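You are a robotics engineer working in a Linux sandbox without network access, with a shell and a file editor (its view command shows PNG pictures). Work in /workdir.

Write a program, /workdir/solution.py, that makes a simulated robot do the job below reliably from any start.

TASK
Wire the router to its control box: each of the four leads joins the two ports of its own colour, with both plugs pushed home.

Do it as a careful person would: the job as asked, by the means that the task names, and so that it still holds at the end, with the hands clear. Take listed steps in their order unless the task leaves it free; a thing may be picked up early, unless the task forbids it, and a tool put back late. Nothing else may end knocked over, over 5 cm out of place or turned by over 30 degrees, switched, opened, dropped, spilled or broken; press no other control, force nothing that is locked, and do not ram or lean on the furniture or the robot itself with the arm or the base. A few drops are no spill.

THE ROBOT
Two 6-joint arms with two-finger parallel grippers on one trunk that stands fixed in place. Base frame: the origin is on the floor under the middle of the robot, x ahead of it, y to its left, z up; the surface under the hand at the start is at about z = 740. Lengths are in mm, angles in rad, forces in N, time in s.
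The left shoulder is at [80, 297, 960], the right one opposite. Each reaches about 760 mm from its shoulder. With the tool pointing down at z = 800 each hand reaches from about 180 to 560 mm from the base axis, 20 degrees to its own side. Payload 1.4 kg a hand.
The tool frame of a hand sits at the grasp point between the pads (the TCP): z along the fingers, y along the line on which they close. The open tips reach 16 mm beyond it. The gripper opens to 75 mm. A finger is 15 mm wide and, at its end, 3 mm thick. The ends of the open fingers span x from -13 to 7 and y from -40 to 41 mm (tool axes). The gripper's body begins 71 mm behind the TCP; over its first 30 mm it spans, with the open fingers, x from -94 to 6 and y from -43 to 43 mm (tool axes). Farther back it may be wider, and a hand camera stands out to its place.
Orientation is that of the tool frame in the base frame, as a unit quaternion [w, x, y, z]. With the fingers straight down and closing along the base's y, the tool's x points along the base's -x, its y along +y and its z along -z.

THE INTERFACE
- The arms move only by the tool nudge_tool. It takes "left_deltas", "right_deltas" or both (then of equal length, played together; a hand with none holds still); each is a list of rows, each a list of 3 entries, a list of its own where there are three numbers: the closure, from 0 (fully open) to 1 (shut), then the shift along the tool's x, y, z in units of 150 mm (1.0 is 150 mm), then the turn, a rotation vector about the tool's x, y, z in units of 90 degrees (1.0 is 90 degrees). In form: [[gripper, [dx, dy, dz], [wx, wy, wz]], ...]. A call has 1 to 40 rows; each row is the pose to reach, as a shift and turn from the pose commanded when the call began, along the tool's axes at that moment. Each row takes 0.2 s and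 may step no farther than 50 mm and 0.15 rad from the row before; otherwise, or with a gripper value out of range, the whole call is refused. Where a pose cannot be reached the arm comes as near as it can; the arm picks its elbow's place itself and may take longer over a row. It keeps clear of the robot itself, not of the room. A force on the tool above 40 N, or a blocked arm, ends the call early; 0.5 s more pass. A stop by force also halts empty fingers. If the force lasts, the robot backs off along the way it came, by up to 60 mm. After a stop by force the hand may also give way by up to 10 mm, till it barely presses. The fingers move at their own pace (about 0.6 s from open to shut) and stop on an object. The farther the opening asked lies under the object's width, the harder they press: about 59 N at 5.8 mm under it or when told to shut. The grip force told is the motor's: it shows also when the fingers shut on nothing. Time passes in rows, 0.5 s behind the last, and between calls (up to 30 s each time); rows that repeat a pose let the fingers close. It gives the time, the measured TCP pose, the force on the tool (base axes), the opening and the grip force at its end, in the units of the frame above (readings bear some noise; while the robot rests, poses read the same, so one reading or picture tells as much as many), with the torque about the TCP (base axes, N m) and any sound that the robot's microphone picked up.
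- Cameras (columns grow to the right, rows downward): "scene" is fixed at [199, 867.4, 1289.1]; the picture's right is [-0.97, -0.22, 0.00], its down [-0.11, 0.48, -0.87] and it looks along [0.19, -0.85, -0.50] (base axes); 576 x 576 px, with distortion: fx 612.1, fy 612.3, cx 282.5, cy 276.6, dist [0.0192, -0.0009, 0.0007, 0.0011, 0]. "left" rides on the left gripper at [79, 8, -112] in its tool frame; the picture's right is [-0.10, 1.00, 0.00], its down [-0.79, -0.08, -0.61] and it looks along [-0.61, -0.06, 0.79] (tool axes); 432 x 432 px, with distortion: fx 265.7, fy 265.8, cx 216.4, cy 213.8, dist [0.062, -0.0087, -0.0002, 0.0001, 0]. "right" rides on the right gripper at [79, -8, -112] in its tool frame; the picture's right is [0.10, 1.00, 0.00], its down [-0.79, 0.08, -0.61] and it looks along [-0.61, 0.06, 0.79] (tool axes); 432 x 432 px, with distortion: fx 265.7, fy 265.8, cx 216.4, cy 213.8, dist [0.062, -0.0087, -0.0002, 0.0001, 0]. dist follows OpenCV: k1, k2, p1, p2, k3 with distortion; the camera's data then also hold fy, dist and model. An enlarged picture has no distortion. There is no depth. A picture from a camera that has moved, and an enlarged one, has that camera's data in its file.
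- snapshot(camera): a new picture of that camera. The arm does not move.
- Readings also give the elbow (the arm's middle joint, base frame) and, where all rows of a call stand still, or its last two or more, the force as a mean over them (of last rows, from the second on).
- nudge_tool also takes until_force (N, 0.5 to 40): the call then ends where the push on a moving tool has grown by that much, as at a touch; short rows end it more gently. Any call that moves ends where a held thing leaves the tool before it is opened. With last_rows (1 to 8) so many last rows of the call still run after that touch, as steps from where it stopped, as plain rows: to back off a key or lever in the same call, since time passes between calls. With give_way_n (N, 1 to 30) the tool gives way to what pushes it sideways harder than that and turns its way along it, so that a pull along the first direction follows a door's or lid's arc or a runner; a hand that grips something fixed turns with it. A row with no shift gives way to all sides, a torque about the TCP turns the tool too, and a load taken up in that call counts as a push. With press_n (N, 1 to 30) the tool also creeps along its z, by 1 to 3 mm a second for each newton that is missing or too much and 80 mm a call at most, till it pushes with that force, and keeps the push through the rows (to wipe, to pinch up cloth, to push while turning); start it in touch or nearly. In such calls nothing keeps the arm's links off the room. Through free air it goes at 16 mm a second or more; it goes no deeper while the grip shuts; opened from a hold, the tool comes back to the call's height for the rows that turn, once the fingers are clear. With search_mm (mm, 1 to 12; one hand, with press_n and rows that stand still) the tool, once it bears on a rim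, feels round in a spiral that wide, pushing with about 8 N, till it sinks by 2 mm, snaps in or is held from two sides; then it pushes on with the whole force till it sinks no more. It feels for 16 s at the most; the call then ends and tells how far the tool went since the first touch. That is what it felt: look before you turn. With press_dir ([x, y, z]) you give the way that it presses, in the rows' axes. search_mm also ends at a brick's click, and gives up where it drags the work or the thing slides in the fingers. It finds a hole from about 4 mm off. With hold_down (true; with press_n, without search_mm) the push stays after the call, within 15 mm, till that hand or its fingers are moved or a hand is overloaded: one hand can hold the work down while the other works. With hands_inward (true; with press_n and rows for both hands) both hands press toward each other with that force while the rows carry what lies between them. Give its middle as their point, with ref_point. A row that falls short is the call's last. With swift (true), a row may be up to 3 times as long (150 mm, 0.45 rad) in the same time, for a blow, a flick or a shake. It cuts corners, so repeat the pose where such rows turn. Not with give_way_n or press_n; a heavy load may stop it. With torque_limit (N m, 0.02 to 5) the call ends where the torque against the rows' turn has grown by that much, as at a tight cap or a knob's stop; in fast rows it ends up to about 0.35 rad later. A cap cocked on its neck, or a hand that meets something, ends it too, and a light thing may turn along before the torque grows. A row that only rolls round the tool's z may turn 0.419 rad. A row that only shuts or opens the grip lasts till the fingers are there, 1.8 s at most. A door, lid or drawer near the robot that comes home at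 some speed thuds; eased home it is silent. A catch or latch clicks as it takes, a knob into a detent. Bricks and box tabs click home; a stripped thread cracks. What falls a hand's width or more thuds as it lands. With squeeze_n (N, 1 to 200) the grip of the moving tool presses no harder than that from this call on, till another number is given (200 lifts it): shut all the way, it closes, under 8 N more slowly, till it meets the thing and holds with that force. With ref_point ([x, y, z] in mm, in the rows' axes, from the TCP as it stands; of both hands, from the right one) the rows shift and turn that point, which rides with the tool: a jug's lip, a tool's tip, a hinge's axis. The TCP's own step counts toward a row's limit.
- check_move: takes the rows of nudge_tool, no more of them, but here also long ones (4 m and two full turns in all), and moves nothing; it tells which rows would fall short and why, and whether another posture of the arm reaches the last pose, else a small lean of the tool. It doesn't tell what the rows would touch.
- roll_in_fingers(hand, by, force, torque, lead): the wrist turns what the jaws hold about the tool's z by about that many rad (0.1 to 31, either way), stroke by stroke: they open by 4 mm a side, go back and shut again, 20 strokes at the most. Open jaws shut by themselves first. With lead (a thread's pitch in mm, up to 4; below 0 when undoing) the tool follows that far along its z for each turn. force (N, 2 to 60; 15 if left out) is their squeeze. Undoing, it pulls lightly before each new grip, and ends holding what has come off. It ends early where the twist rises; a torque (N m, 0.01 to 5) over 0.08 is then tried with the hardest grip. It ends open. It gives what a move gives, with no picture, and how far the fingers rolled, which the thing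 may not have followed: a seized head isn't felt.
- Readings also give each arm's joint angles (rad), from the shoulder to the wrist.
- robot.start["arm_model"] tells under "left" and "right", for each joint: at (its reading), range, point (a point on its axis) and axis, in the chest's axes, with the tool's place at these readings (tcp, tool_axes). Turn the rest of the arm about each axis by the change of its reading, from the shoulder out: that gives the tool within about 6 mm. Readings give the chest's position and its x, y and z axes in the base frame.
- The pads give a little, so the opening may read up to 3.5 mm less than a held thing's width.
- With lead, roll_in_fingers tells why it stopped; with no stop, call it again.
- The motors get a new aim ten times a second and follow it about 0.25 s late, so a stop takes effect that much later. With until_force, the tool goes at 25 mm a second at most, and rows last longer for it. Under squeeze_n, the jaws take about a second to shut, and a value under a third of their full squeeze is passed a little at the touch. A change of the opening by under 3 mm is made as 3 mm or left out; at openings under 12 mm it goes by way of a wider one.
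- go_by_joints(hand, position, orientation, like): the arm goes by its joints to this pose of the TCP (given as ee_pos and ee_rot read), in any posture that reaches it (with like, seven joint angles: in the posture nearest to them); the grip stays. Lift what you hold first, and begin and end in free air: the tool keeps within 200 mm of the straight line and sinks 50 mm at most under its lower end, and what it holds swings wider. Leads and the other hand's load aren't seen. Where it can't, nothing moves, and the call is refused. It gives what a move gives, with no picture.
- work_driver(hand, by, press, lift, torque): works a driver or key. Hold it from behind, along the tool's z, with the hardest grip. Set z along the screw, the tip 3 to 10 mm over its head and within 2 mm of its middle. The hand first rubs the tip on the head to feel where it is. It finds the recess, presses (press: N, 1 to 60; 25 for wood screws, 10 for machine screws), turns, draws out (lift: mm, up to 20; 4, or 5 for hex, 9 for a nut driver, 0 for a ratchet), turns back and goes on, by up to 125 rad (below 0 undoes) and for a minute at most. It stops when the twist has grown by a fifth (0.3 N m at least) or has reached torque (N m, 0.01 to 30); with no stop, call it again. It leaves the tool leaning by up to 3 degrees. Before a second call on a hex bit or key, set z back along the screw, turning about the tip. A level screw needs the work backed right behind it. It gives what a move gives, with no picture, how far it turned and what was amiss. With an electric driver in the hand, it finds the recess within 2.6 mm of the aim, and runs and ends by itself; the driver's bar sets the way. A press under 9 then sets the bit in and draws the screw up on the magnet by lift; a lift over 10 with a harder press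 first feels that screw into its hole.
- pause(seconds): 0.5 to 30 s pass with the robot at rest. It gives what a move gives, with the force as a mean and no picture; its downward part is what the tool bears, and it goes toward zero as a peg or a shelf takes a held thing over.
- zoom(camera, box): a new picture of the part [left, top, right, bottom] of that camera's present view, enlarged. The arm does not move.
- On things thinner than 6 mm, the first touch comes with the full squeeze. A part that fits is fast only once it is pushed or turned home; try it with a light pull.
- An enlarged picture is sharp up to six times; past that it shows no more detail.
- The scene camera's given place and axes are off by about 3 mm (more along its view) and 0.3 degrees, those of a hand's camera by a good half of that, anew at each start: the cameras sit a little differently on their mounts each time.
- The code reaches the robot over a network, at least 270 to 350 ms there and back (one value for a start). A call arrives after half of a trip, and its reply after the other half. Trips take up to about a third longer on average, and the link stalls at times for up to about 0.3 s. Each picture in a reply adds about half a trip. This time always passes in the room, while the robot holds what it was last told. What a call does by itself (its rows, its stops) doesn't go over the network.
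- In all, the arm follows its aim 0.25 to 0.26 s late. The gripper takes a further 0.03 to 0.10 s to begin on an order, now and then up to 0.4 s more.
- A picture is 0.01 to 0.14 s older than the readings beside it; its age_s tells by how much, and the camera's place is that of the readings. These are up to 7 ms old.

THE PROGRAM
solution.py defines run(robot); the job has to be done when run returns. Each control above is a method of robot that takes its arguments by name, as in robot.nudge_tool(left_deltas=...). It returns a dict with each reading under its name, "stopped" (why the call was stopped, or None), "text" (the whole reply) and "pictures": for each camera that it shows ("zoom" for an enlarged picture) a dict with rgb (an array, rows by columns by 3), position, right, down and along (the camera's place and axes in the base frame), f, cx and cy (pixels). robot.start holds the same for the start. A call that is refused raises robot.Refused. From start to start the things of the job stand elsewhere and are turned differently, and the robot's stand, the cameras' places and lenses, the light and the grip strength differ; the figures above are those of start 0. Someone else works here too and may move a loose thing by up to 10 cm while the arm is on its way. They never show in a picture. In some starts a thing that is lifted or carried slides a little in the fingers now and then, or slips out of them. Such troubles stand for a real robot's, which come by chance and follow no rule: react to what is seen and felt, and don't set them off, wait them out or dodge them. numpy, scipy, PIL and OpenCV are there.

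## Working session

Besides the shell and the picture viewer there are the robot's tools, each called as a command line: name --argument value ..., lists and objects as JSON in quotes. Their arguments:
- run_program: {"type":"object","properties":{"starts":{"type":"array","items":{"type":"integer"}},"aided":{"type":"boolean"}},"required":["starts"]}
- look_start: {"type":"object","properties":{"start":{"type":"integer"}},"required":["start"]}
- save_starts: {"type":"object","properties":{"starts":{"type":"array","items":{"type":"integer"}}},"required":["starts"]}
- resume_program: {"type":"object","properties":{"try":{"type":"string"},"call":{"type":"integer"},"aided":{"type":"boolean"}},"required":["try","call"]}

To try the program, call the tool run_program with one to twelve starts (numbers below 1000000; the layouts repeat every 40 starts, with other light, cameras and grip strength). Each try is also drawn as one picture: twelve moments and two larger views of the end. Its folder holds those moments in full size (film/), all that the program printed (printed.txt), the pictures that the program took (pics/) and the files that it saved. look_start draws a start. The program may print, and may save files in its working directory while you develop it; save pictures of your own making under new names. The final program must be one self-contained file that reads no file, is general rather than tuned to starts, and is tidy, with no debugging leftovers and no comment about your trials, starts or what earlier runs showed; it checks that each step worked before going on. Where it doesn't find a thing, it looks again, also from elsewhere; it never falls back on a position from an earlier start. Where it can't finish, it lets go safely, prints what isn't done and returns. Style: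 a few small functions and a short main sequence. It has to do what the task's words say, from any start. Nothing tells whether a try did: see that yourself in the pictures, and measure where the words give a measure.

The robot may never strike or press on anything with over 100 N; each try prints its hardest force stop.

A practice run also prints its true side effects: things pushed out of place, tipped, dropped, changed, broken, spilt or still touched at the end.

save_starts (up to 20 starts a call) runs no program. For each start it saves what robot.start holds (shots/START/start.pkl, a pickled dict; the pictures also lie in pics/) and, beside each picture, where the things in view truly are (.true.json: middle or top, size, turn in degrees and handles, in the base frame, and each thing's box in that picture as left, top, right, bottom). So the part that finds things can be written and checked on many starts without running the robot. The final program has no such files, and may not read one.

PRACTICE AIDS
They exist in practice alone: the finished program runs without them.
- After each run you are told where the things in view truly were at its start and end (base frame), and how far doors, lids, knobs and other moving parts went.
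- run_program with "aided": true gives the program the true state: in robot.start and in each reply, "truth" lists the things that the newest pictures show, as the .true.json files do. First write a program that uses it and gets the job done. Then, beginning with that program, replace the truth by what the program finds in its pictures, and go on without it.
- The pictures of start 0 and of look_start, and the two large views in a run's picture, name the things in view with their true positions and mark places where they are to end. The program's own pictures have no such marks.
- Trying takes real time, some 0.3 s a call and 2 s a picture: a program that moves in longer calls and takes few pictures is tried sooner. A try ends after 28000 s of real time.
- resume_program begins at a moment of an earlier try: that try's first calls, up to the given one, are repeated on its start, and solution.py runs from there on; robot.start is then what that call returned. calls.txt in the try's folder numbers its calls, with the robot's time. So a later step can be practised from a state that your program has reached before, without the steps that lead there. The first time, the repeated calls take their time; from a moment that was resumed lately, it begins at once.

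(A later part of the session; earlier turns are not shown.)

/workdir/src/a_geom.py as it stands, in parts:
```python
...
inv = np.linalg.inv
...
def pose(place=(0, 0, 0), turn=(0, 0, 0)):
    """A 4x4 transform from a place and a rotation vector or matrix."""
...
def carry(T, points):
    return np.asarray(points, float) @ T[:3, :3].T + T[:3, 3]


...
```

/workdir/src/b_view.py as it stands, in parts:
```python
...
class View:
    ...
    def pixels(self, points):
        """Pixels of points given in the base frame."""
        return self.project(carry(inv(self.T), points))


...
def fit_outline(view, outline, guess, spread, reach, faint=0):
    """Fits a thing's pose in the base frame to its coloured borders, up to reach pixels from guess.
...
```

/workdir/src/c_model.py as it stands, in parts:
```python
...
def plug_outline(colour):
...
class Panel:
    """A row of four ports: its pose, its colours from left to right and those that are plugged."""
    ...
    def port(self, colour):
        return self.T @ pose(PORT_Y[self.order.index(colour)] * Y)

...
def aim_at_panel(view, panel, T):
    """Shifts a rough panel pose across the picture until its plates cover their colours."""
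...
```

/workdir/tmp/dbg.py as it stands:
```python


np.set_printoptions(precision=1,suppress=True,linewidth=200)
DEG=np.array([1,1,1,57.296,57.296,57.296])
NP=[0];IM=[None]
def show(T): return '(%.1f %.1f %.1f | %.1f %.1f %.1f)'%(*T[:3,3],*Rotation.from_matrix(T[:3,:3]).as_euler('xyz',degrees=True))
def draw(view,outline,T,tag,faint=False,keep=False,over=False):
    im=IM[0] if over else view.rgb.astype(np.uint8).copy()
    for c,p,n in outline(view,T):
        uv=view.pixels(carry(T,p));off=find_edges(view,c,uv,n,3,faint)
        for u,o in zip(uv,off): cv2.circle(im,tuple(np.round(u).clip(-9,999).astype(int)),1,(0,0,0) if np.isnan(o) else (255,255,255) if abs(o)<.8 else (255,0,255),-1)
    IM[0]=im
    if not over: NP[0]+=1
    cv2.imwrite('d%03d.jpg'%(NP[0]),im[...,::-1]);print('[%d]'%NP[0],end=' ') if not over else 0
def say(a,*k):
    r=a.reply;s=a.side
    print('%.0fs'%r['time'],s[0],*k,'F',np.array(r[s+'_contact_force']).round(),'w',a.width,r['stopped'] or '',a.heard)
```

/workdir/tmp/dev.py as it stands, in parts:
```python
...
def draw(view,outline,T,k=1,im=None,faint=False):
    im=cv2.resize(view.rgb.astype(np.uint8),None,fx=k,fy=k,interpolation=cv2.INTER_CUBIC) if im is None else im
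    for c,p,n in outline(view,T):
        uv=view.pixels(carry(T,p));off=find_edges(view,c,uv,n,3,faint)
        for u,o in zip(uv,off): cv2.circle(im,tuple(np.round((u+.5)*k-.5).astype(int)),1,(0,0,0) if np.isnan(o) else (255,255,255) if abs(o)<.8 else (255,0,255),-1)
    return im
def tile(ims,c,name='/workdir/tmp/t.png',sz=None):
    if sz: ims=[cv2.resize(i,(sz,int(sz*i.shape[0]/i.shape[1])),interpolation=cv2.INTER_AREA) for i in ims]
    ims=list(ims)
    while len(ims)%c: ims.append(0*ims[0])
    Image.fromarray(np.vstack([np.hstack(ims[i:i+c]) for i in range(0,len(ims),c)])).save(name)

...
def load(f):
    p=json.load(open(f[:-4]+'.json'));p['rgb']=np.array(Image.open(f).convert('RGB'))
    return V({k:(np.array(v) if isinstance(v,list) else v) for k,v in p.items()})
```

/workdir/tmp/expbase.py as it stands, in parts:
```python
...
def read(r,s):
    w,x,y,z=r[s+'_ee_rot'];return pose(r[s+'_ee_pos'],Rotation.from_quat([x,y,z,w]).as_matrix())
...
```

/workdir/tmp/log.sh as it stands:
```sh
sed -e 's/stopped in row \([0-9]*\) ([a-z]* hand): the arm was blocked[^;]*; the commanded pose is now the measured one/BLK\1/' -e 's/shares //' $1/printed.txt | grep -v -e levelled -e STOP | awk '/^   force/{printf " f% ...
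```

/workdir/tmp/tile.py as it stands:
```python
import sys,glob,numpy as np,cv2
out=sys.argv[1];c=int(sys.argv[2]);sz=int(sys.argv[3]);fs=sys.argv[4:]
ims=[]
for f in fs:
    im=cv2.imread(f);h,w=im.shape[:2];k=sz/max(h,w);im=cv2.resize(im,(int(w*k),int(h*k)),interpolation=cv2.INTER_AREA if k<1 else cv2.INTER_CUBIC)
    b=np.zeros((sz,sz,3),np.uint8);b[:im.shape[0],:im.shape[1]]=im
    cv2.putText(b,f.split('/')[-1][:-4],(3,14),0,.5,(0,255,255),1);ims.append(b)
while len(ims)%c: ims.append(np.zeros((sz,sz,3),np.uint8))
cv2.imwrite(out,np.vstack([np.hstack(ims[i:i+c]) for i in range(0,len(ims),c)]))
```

```bash
cd /workdir; sh tmp/log.sh runs/013_start0 | awk '/===== green right 0/,/===== green right 1/' | cut -c1-135 | sed -e 's/slip ([^)]*)//' | head -75
```

```text
===== green right 0
[81] panel ('red', 'blue', 'green', 'yellow') 0.97 (538.9 -4.5 794.6 | 3.2 -0.7 -1.2)
[82] plug green 1.0 (412.4 -191.0 747.7 | 0.4 -0.6 -91.2) from (412.1 -193.3 748.0 | 0.0 0.0 -90.0)
costs {'left': 10, 'right': 15}
[83] plug green 0.98 (423.8 -198.3 751.0 | 1.2 -1.5 -89.9) from (422.7 -203.0 748.0 | 0.0 0.0 -90.0)
294s l down 45 swing 0 [ 1.3 -0.6 -2.9  0.1  0.2  0.2] F [ 1. -2.  3.] w 30.2  
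[84] plug green 0.88 (425.0 -196.7 751.3 | 1.5 -1.3 -89.1) from (423.8 -198.3 751.0 | 1.2 -1.5 -89.9)
297s l down 15 swing 0 [ 1.7 -1.4 -2.  -0.4 -0.2  0.2] F [-2.  3.  2.] w 30.2  
[85] plug green 0.81 (424.6 -196.4 751.4 | 0.8 -0.7 -89.3) from (425.0 -196.7 751.3 | 1.5 -1.3 -89.1)
300s l down 0 swing 0 [ 1.4 -0.5 -2.  -0.1  0.1 -0.1] F [-10.  11.   2.] w 30.2  
306s l shut [-0.8 -0.7  1.8 -0.2 -0.2 -0.1] F [-9.  9.  2.] w 15.1  
[86] held 0.68 (0.8 0.5 2.0 | -0.5 -0.1 -0.6)
[87] [88] held 0.66 (0.7 0.4 2.0 | -0.9 0.0 -0.7)
[89] 317s l tip (-14.2 -1.2 -0.0 | -0.4 -2.2 -0.1) 0.43 0.74  F [-8.  7.  0.] w 15.1  
[90] 319s l tip (-4.5 3.4 2.2 | 0.1 -1.1 0.1) 0.46 0.72  F [-9.  9.  0.] w 15.1  
[91] 321s l tip (-5.3 0.4 1.6 | -0.1 -0.1 -0.2) 0.44 0.72  F [-10.   9.   1.] w 15.1  
[92] 324s l tip (-2.3 -0.0 -1.5 | -0.1 -0.0 0.0) 0.44 0.75  F [-11.   9.   0.] w 15.1  
[93] 326s l tip (-2.4 0.2 -1.6 | -0.1 0.1 -0.1) 0.43 0.72  F [-10.   9.   1.] w 15.1  
[94] 328s l tip (-2.4 0.3 0.9 | 0.1 0.4 0.0) 0.45 0.74  F [-9. 10. -0.] w 15.1  
[95] 330s l tip (-2.4 0.3 0.9 | 0.1 0.3 -0.1) 0.45 0.67  F [ 3. -3.  0.] w 15.1  
[96] 332s l tip (-1.0 -1.1 1.5 | -0.2 -0.1 -0.0) 0.48 0.72  F [ 3. -2.  1.] w 15.0  
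[97] 334s l tip (-1.9 -0.4 -0.9 | -0.1 -0.0 -0.1) 0.45 0.73  F [ 5. -5.  0.] w 15.0  
[98] 336s l tip (-1.9 -0.4 -1.1 | -0.1 -0.0 -0.1) 0.45 0.73  F [-6.  6. -2.] w 15.0  
[99] 340s l tip (0.7 -1.1 5.2 | 0.5 -0.0 -0.1) 0.53 0.68  F [-18.  11.   1.] w 15.0   f6
[100] 342s l tip (0.7 -1.2 5.1 | 0.4 0.0 -0.2) 0.52 0.77  F [-6. -7.  6.] w 15.0   f11
[101] 347s l tip (-9.6 5.0 -8.8 | 0.6 0.5 0.5) 0.37 0.74  F [ 8. -9. -1.] w 15.0  
[102] 349s l tip (-8.0 3.2 -0.3 | 0.2 -0.0 0.5) 0.41 0.75  F [-1.  1. -4.] w 15.0  
[103] 351s l tip (-2.7 -1.6 9.0 | -0.4 -0.8 0.1) 0.53 0.71  F [-5.  5. -1.] w 15.0  
[104] 353s l tip (-5.3 0.2 5.3 | -0.1 -0.3 0.0) 0.48 0.72  F [-2.  3.  1.] w 15.0  
[105] [106] held 0.59 (0.3 0.7 2.3 | -0.7 0.0 -0.0)
355s l tip (-2.2 -3.7 6.8 | -0.2 -0.4 0.4) 0.53 0.77  F [-1.  0.  1.] w 15.0  
[107] 358s l tip (-7.8 1.3 -7.1 | 0.6 0.4 0.1) 0.37 0.67  F [ 6. -8. -1.] w 15.0  
[108] [109] held 0.66 (0.4 0.7 2.2 | -0.6 -0.1 0.2)
360s l tip (-7.4 1.9 -6.8 | 0.5 0.6 0.1) 0.38 0.74  F [-0. -1. -5.] w 15.0  
[110] 362s l tip (-5.9 0.5 2.3 | -0.1 0.1 -0.1) 0.46 0.70  F [ 8. -8. -2.] w 15.0  
[111] [112] held 0.66 (0.5 0.7 2.2 | -0.6 -0.1 0.2)
364s l tip (-1.6 -0.9 7.8 | -0.5 -0.5 -0.1) 0.54 0.70  F [-8.  7. -0.] w 15.0  
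[113] 367s l tip (-2.7 0.1 7.3 | -0.3 -0.3 -0.2) 0.53 0.75  F [-4.  3.  1.] w 15.0  
[114] 371s l tip (0.5 -0.9 6.0 | 0.1 -0.4 0.2) 0.54 0.72  F [-17.  11.   2.] w 15.0   f6
[115] 373s l tip (0.6 -0.9 5.9 | 0.1 -0.3 0.2) 0.52 0.74  F [-22.  10.   0.] w 15.0   f11
[116] 377s l tip (-9.9 7.5 -10.6 | 0.5 0.5 0.6) 0.33 0.68  F [ 8. -7. -2.] w 15.0  
[117] 379s l tip (-5.7 0.1 1.5 | -0.3 -0.4 0.2) 0.45 0.73  F [-5.  8. -0.] w 15.0  
[118] [119] held 0.68 (0.5 0.8 2.2 | -0.6 -0.0 0.3)
381s l tip (-2.1 -3.2 9.0 | -0.6 -0.7 0.4) 0.55 0.77  F [-9.  9. -0.] w 15.0  
[120] 384s l tip (-5.4 -0.0 0.5 | -0.0 -0.1 0.2) 0.44 0.72  F [-2.  1.  3.] w 15.0  
[121] 386s l tip (-4.9 -0.2 -5.1 | 0.4 0.1 -0.0) 0.41 0.73  F [-10.   8.   0.] w 15.0  
[122] 388s l tip (-5.0 -0.5 -5.2 | 0.3 0.2 -0.3) 0.40 0.67  F [ 2. -4. -1.] w 15.0  
[123] 390s l tip (-5.4 0.7 -5.7 | 0.4 0.6 -0.2) 0.41 0.70  F [ 1. -5. -2.] w 15.0  
[124] 392s l tip (-3.7 1.8 -5.8 | 0.2 0.3 -0.1) 0.40 0.70  F [ 8. -9. -2.] w 15.0  
[125] [126] held 0.45 (0.3 0.8 3.6 | -0.6 -3.0 0.3)
394s l tip (-3.3 1.5 -2.2 | 0.1 -2.8 -0.1) 0.42 0.73  F [ 1.  0. -4.] w 15.0  
[127] [128] held 0.69 (0.5 0.8 2.0 | -0.5 0.4 0.3)
397s l tip (0.1 -4.3 14.8 | -1.0 1.3 -0.1) 0.60 0.80  F [-9.  8. -1.] w 15.0  
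[129] 401s l tip (0.4 2.4 -5.0 | -0.3 -0.0 0.6) 0.41 0.70  F [-11.   5.  -0.] w 15.0   f6
[130] [131] held 0.69 (0.8 0.8 2.1 | -0.3 -0.3 0.4)
404s l tip (0.8 2.5 -4.7 | 0.2 -0.8 0.3) 0.42 0.77  F [-15.   6.  -2.] w 15.0   f11
[132] 409s l tip (-10.8 12.0 -10.1 | 1.2 0.8 1.0) 0.36 0.69  F [ 8. -6. -2.] w 15.0  
[133] 411s l tip (-10.3 1.4 -3.6 | 0.2 0.3 0.1) 0.40 0.72  F [-4.  4. -0.] w 15.0  
[134] 413s l tip (-6.3 -3.2 2.7 | -0.6 -0.4 -0.2) 0.47 0.74  F [-5.  3. -2.] w 15.0  
[135] 415s l tip (-3.4 0.4 3.3 | -0.4 -0.5 -0.4) 0.49 0.70  F [-8.  6. -2.] w 15.0  
[136] [137] held 0.49 (0.1 0.6 6.1 | -0.8 -9.0 -0.1)
417s l tip (-1.7 -2.0 16.9 | -1.1 -9.4 -0.9) 0.57 0.71  F [-9.  8. -0.] w 15.0  
[138] [139] held 0.42 (0.5 0.2 5.7 | -0.6 -8.6 -0.9)
420s l tip (-5.3 5.7 5.9 | -0.2 -1.1 0.2) 0.43 0.62  F [-11.  10.   0.] w 15.0  
[140] 422s l tip (-5.4 3.7 0.5 | -0.0 -0.0 0.3) 0.38 0.57  F [-10.  11.   0.] w 15.0  
[141] 424s l tip (-3.4 1.2 0.5 | -0.3 -0.1 0.2) 0.41 0.57  F [-12.  11.   0.] w 15.0  
[142] 427s l tip (4.0 -0.6 5.6 | -0.6 -0.9 -0.1) 0.53 0.53  F [-16.   8.   1.] w 15.0   f6
[143] 429s l tip (5.0 -0.6 5.5 | -0.6 -0.9 -0.2) 0.52 0.53  F [-21.   9.   2.] w 15.0   f11
[144] 432s l tip (6.4 -0.6 5.3 | -0.4 -0.7 -0.2) 0.52 0.57  F [-22.   6.   2.] w 15.0   f16
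[145] [146] held 0.35 (0.4 0.1 6.0 | -0.8 -9.3 -1.0)
434s l tip (6.5 -0.8 5.8 | -0.4 -1.2 -0.3) 0.52 0.57  F [-26.   4.   3.] w 15.0   f20
[147] [148] held 0.38 (0.1 0.1 5.9 | -0.9 -8.4 -1.2)
436s l tip (6.3 -0.9 5.4 | -0.1 0.2 -0.4) 0.51 0.58  F [-32.   6.   4.] w 15.0   f24
[149] 439s l tip (6.3 -0.8 5.5 | -0.4 0.2 -0.4) 0.50 0.53  F [-10.   8.  -3.] w 15.0 BLK4  f28
[150] 444s l tip (6.3 -0.8 5.5 | -0.6 0.1 -0.3) 0.53 0.55  F [-15.  11.  -0.] w 15.0 BLK17  f31
```

```bash
cd /workdir; cat tmp/exp_id.py | head -50; cat tmp/feas.py | head -20; python3 - <<'E'
import pickle
S=pickle.load(open('shots/0/start.pkl','rb'))
print(S.keys()); print(S['arm_model']['left'])
E
```

```text
import pickle
np.set_printoptions(precision=2,suppress=True,linewidth=160)
def read(r,s):
    w,x,y,z=r[s+'_ee_rot'];return pose(r[s+'_ee_pos'],Rotation.from_quat([x,y,z,w]).as_matrix())
LOG=[]
class A:
    def __init__(s,robot,side):
        s.r=robot;s.s=side;s.k=Chain(robot.start,side);s.g=0
    def abs(s,T):
        x,y,z,w=Rotation.from_matrix(T[:3,:3]).as_quat()
        s.last=s.r.go_by_joints(hand=s.s,position=list(T[:3,3]),orientation=[w,x,y,z]);s.T=T
        s.q=s.k.inverse(T,np.array(s.last[s.s+'_joint angles'])[s.k.JOINTS])[0]
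        print('abs',s.last['time'],gap(T,read(s.last,s.s))*[1,1,1,57,57,57])
    def to(s,q,n=1,hold=2):
        rows=[]
        for i in range(1,n+1):
            D=inv(s.T)@s.k.forward(s.q+(q-s.q)*i/n)[0];rows.append([s.g,list(D[:3,3]/150),list(rotvec(D)/(np.pi/2))])
        s.last=s.r.nudge_tool(**{s.s+'_deltas':rows+[rows[-1]]*hold});s.q=q;s.T=s.k.forward(q)[0]
    def log(s,tag,box=None,pic=True):
        p=None
        if pic: p=list((s.r.zoom(camera=s.s,box=box) if box else s.r.snapshot(camera=s.s))['pictures'].values())[0]
        LOG.append(dict(tag=tag,q=s.q.copy(),pic=p,qr=s.k.inverse(read(s.last,s.s),s.q)[0],r={k:v for k,v in s.last.items() if k!='pictures'}))
def run(robot):
    L=A(robot,'left');L.g=1
    L.abs(hand_pose([470,230,820],0,.55));q0=L.q.copy();L.to(q0,hold=8)
    L.log('s',[115,70,335,290])
    d=0
    for st in [8]*4+[-8]*12+[8]*10+[-4]*2:
        d+=st;L.to(q0+d/1000*np.array([1,1,1,1,1,1]),hold=3);L.log('s',[115,70,335,290],pic=d%16==0)
    L.g=0;L.to(L.q,hold=1)
    for name,c in dict(blue=(494,429),green=(412,398),red=(347,423)).items():
        for yaw,tilt,back,up in((90,30,20,50),(50,10,0,50),(0,0,0,40),(-45,15,0,50)):
            if name=='blue' and yaw<=0: up=100
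            yaw=np.radians(yaw)
            try: L.abs(hand_pose([c[0]-back*np.cos(yaw),c[1]-back*np.sin(yaw),748+up+20],yaw,np.radians(tilt)))
            except robot.Refused as e: print(e);continue
            L.last=robot.pause(seconds=1.5)
            X_=carry(inv(read(L.last,'left')),[c[0],c[1],748])-[79,8,-112]
            u=np.array([[-.1,1,0],[-.79,-.08,-.61],[-.61,-.06,.79]])@X_;u=u[:2]/u[2]*265.7+[216,214];u=np.clip(u,55,377)
            L.log(name,[u[0]-55,u[1]-55,u[0]+55,u[1]+55])
    pickle.dump(LOG,open('log.pkl','wb'))
exec(open('/workdir/tmp/dev.py').read())
def truth(k):
    th={}
    for f in glob.glob(f'/workdir/shots/{k}/pics/*.true.json'):
        for t in json.load(open(f))['things']: th[(t['name'],tuple(t['centre']))]=t
    return list(th.values())
if __name__=='__main__':
  tilt=np.radians(32)
  for k in range(40):
    st=pickle.load(open(f'/workdir/shots/{k}/start.pkl','rb'));th=truth(k)
    ch={s:Chain(st,s) for s in('left','right')}
    dv=[t['centre'] for t in th if 'divider' in t['name']]
    def ok(s,T,m=.12):
        q0=ch[s].at.copy()
        q,e=ch[s].inverse(T,q0,m)
        if e>.1:q,e=ch[s].inverse(T,q,m)
        return e<.5
    out=[]
    dx=dv[0][0] if dv else None
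    for t in sorted([t for t in th if 'plug' in t['name']],key=lambda t:(abs(t['yaw'])>90,t['name'])):
dict_keys(['stopped', 'text', 'time', 'left_ee_pos', 'left_ee_rot', 'left_contact_force', 'left_moment', 'left_width', 'left_grasp_force', 'left_joint angles', 'left_elbow', 'right_ee_pos', 'right_ee_rot', 'right_contact_force', 'right_moment', 'right_width', 'right_grasp_force', 'right_joint angles', 'right_elbow', 'chest position', 'chest axes', 'pictures', 'arm_model'])
{'at': [0.16458, 0.07627, 0.0, 1.68948, 1.37131, 1.57638, 0.16336], 'range': [[-2.58309, 3.01942], [-1.53589, 2.05949], [0.0, 0.0], [0.03491, 3.05433], [-1.53589, 1.53589], [0.03491, 3.10669], [-2.05949, 2.05949]], 'point': [[60.0, 300.0, -40.9], [79.7, 296.7, 0.0], [79.7, 296.7, 0.0], [99.6, 293.4, 263.2], [348.2, 252.1, 274.6], [387.5, 245.6, 200.8], [348.7, 252.2, 165.3]], 'axis': [[0.0, 0.0, -1.0], [0.1639, 0.9865, 0.0], [0.0, 0.0, 0.0], [0.1639, 0.9865, 0.0], [0.1639, 0.9865, 0.0], [0.9865, -0.1639, 0.0045], [-0.0053, -0.0047, 1.0]], 'slides': [False, False, False, False, False, False, False], 'tcp': [305.4, 252.9, 34.1], 'tool_axes': [[-1.0, 0.0013, -0.0053], [0.0013, 1.0, 0.0047], [0.0053, 0.0047, -1.0]]}
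```

```bash
cd /workdir; nproc; sh tmp/log.sh runs/013_start0 | awk '/===== red right 0/,/held/' | cut -c1-135; sh tmp/log.sh runs/013_start0 | awk '/===== yellow right 0/,/held/' | cut -c1-135;  ls runs/013_start0/pics/ | grep png | awk -F_ '$1>480 && $1<522 || $1>590 && $1<633' | tr '\n' ' '
```

```text
2
===== red right 0
[197] panel ('red', 'blue', 'green', 'yellow') 0.95 (538.3 -3.8 794.4 | 3.4 -0.7 -1.1)
[198] plug red 1.0 (364.7 -136.0 748.5 | -1.0 -0.2 -97.0) from (362.8 -134.9 748.0 | 0.0 0.0 -100.0)
costs {'left': 10, 'right': 30}
[199] plug red 0.15 (373.3 -91.6 748.6 | -1.1 -0.2 103.2) from (375.9 -96.4 748.0 | 0.0 0.0 100.0)
SETBACK the plug is not clearly seen
===== red right 1
[200] panel ('red', 'blue', 'green', 'yellow') 0.95 (538.7 -4.6 794.4 | 3.2 -0.8 -1.1)
[201] plug red 1.0 (365.0 -136.0 748.4 | -1.0 -0.2 -97.0) from (363.1 -134.9 748.0 | 0.0 0.0 -100.0)
costs {'left': 10, 'right': 30}
[202] plug red 0.17 (372.8 -91.9 748.7 | -1.2 -0.1 103.8) from (376.2 -96.4 748.0 | 0.0 0.0 100.0)
SETBACK the plug is not clearly seen
===== red right 2
[203] panel ('red', 'blue', 'green', 'yellow') 0.95 (538.4 -4.3 793.9 | 3.2 -0.6 -1.0)
[204] plug red 1.0 (365.2 -135.9 748.3 | -0.9 -0.1 -96.9) from (363.1 -134.6 748.0 | 0.0 0.0 -100.0)
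costs {'left': 10, 'right': 30}
[205] plug red 0.92 (375.8 -144.3 747.4 | 0.7 4.1 -96.3) from (374.3 -139.8 748.0 | 0.0 0.0 -100.0)
714s l down 45 swing 0 [ 1.6 -1.2  1.6 -0.1 -0.4  0.3] F [-5.  8.  1.] w 30.0  
[206] plug red 0.87 (374.7 -144.6 750.4 | 1.1 -1.0 -96.2) from (375.8 -144.3 747.4 | 0.7 4.1 -96.3)
716s l down 15 swing 0 [-0.  -2.8  1.  -0.3  0.2 -0.3] F [ 4. -5. -1.] w 30.0  
[207] plug red 0.8 (382.6 -143.8 751.0 | 2.0 -0.3 -89.1) from (374.7 -144.6 750.4 | 1.1 -1.0 -96.2)
719s l down 0 swing 0 [ 0.1 -1.4 -1.  -0.1  0.   0.2] F [ 1. -0.  3.] w 30.0  
724s l shut [-0.   0.2  0.5  0.   0.  -0. ] F [-4.  6.  2.] w 15.1  
[208] held 0.66 (2.3 1.0 -0.2 | -0.5 -0.4 1.2)
===== yellow right 0
[238] panel ('red', 'blue', 'green', 'yellow') 0.92 (538.6 -4.8 794.3 | 3.2 -0.7 -1.1)
[239] plug yellow 1.0 (329.6 -111.9 749.0 | -0.1 0.1 -85.9) from (328.0 -111.0 748.0 | 0.0 0.0 -90.0)
costs {'left': 210, 'right': 30}
[240] plug yellow 0.8 (338.1 -104.4 748.5 | 1.7 1.4 -86.7) from (345.3 -107.7 748.0 | 0.0 0.0 -80.0)
855s r down 45 swing 30 [-9.4  2.5 14.2  1.7  0.4  1.1] F [1. 1. 2.] w 36.9  
[241] plug yellow 0.98 (335.5 -105.2 748.5 | 1.5 2.0 -86.5) from (338.1 -104.4 748.5 | 1.7 1.4 -86.7)
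858s r down 15 swing 30 [-15.4  -1.7  -1.5   0.3   2.6   1. ] F [-1.  1.  3.] w 36.9  
[242] plug yellow 0.95 (335.4 -105.5 748.5 | 1.4 2.2 -86.3) from (335.5 -105.2 748.5 | 1.5 2.0 -86.5)
861s r down 0 swing 30 [-14.7  -0.8  -9.4   1.4   1.9   0.6] F [-1.  3. 15.] w 36.9  
867s r shut [-3.1  5.2 -6.4  2.1  1.3  0. ] F [-0. -1. 25.] w 0.0  
SETBACK the fingers did not shut flat on the plug
===== yellow right 1
[243] panel ('red', 'blue', 'green', 'yellow') 0.92 (538.7 -3.8 795.3 | 3.3 -0.7 -1.0)
[244] plug yellow 1.0 (328.9 -113.1 749.4 | -0.4 0.1 -86.5) from (327.1 -110.9 748.0 | 0.0 0.0 -90.0)
costs {'left': 210, 'right': 30}
[245] plug yellow 0.7 (338.2 -105.2 748.3 | 1.8 1.5 -87.2) from (344.7 -108.9 748.0 | 0.0 0.0 -80.0)
889s r down 45 swing 30 [-7.7  2.6 11.1  1.8  0.5  0.8] F [-1. -0.  3.] w 37.0  
[246] plug yellow 0.98 (335.7 -105.9 748.4 | 1.6 1.9 -86.9) from (338.2 -105.2 748.3 | 1.8 1.5 -87.2)
892s r down 15 swing 30 [-9.4  3.1 13.   1.8  1.   1.1] F [-0.  2.  2.] w 37.0  
[247] plug yellow 0.97 (336.9 -106.5 748.5 | 1.4 2.2 -85.0) from (335.7 -105.9 748.4 | 1.6 1.9 -86.9)
894s r down 0 swing 30 [-15.3  -0.3   3.4   0.7   2.3   1. ] F [1. 2. 1.] w 37.0  
901s r shut [-1.4 -1.9 -0.1 -0.3  0.1 -0.2] F [ 0. -1. -0.] w 14.8  
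[248] held 0.77 (-9.9 -1.3 0.1 | 0.8 0.4 -0.1)
481_zoom.png 489_right.png 490_zoom.png 491_zoom.png 494_zoom.png 498_right.png 499_zoom.png 500_zoom.png 503_zoom.png 506_right.png 507_zoom.png 508_zoom.png 512_zoom.png 514_zoom.png 516_zoom.png 597_right.png 598_zoom.png 599_zoom.png 601_zoom.png 603_zoom.png 605_zoom.png 611_zoom.png 617_right.png 618_zoom.png 619_zoom.png 621_zoom.png 623_zoom.png 625_zoom.png 632_zoom.png 
```

```bash
cd /workdir; P=runs/013_start0/pics; python3 tmp/tile.py tmp/t.png 4 330 $P/489_right.png $P/494_zoom.png $P/514_zoom.png $P/516_zoom.png $P/601_zoom.png $P/605_zoom.png $P/611_zoom.png $P/625_zoom.png
```

```text
(no output)
```

View /workdir/tmp/t.png

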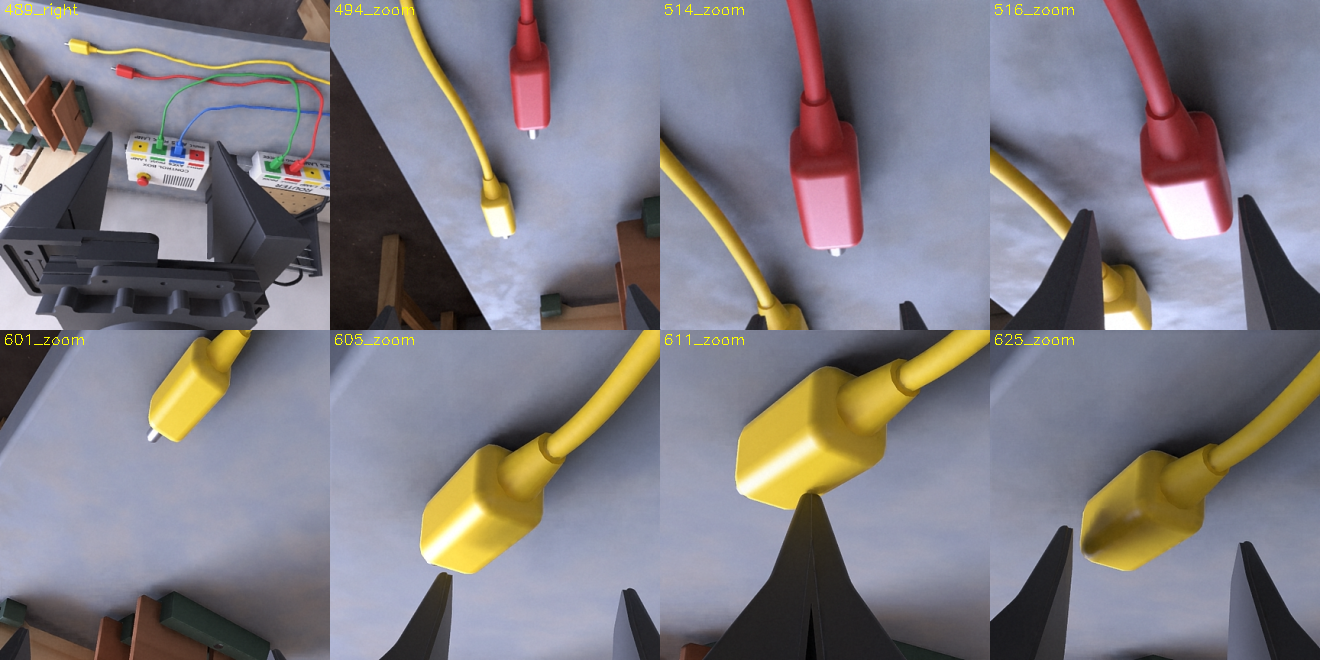

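```bash
cd /workdir; ls runs/013_start0/pics | grep png | tail -6; cat > tmp/h3.py <<'E'
exec(open('/workdir/tmp/dev.py').read())
exec(open('/workdir/tmp/dbg.py').read().split('def draw')[0])
fs=sorted(glob.glob('runs/013_start0/pics/*_zoom.png'))
ims=[]
for f,order,y in ((fs[-2],('blue','yellow','red','green'),310),(fs[-1],('red','blue','green','yellow'),-4)):
    v=load(f);p=Panel(pose((540,y,785)),order)
    T=aim_at_panel(v,p,p.T)
    for r in (24,10): T,sh=fit_outline(v,p.outline,T,[30,30,30,.1,.1,.1],r)
    p.T=T;print(show(T),sh,v.f);im=None
    for c in order:
        o=[]
        for x in (0,-3,-6,-9,-12):
            T,sh=fit_outline(v,plug_outline(c),p.port(c)@pose(x*X),[3,.3,.3,.02,.02,.02],4,0)
            o.append((sh,(inv(p.port(c))@T)[0,3],T))
        print(c,' '.join('%.2f %.1f |'%k[:2] for k in o))
        im=draw(v,plug_outline(c),max(o,key=lambda k:k[0])[2],2,im)
    ims.append(im)
tile(ims,2,sz=700)
E
python3 tmp/h3.py
```

```text
775_left.png
776_zoom.png
778_left.png
779_zoom.png
782_right.png
783_zoom.png
(540.0 309.9 783.5 | 1.9 0.4 0.2) 0.8875 [992.8 992.8]
blue 0.63 0.5 | 0.64 0.4 | 0.63 0.1 | 0.50 -2.8 | 0.26 -8.8 |
yellow 0.73 -0.1 | 0.74 -0.3 | 0.52 -4.0 | 0.48 -6.8 | 0.40 -9.9 |
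red 0.66 -0.3 | 0.65 -0.3 | 0.68 -0.4 | 0.47 -4.9 | 0.37 -8.9 |
green 0.51 -0.3 | 0.51 -0.4 | 0.51 -0.5 | 0.21 -8.9 | 0.21 -12.0 |
(538.9 -4.3 794.3 | 3.2 -0.4 -1.1) 0.8916666666666667 [992.8 992.8]
red 0.67 0.3 | 0.66 0.2 | 0.66 0.1 | 0.36 -6.3 | 0.28 -9.5 |
blue 0.49 0.4 | 0.49 0.2 | 0.28 -4.4 | 0.24 -7.1 | 0.20 -11.7 |
green 0.42 -2.4 | 0.55 -7.1 | 0.76 -8.3 | 0.76 -8.4 | 0.76 -8.6 |
yellow 0.53 -2.4 | 0.54 -2.5 | 0.54 -2.6 | 0.37 -5.1 | 0.28 -11.3 |
```

View /workdir/tmp/t.png

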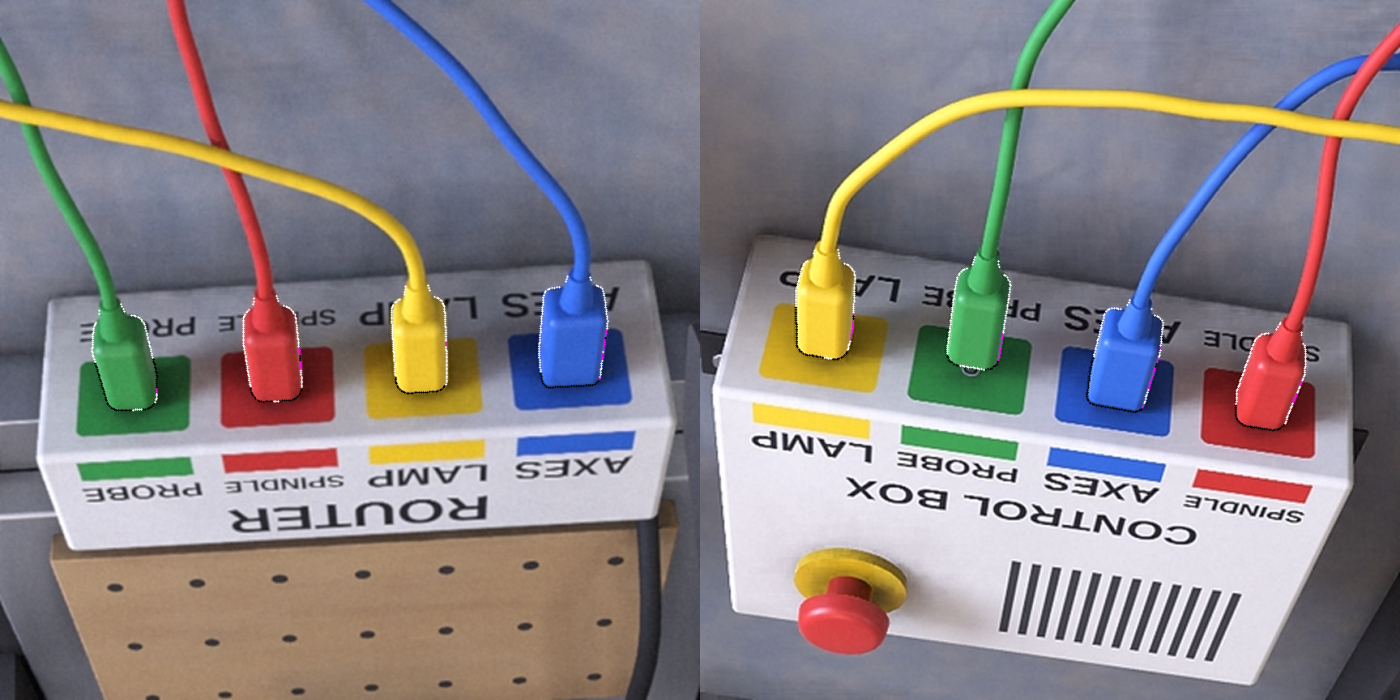

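```bash
cd /workdir; cat > tmp/h4.py <<'E'
exec(open('/workdir/tmp/dev.py').read())
exec(open('/workdir/tmp/dbg.py').read().split('def draw')[0])
v=load('runs/013_start0/pics/494_zoom.png')
T=pose((375.8,-144.3,747.4),(0,0,-1.68))
for x in (-40,-30,-24,-16,-8):
    u=v.pixels(carry(T,[x,0,8]))[::-1].round().astype(int);print(x,v.hsv[tuple(u)],v.strengths['red'][tuple(u)])
for n in ('514','516'):
  v=load(f'runs/013_start0/pics/{n}_zoom.png')
  for x in (-30,-24,-16,-8):
    u=v.pixels(carry(T,[x,0,8]))[::-1].round().astype(int);print(n,x,v.hsv[tuple(u)],v.strengths['red'][tuple(u)])
# table colours over starts
ims=[]
for k in range(0,40):
    S=pickle.load(open(f'shots/{k}/start.pkl','rb'));ims.append(S['pictures']['left']['rgb'])
tile(ims,10,sz=150)
E
python3 tmp/h4.py
```

```text
-40 [357.9   0.7   0.6] 107.51919
-30 [357.9   0.7   0.5] 84.55351
-24 [347.8   0.5   0.9] 82.74434
-16 [346.    0.4   0.9] 76.060745
-8 [346.    0.4   0.9] 73.02272
514 -30 [359.1   0.7   0.4] 76.11856
514 -24 [349.1   0.5   0.7] 73.663376
514 -16 [332.8   0.3   0.9] 37.828934
514 -8 [328.5   0.3   0.9] 30.422928
516 -30 [358.8   0.7   0.4] 78.90581
516 -24 [357.    0.7   0.5] 73.868256
516 -16 [300.9   0.    1. ] 0.08685303
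516 -8 [287.3   0.    1. ] -0.1646576
```

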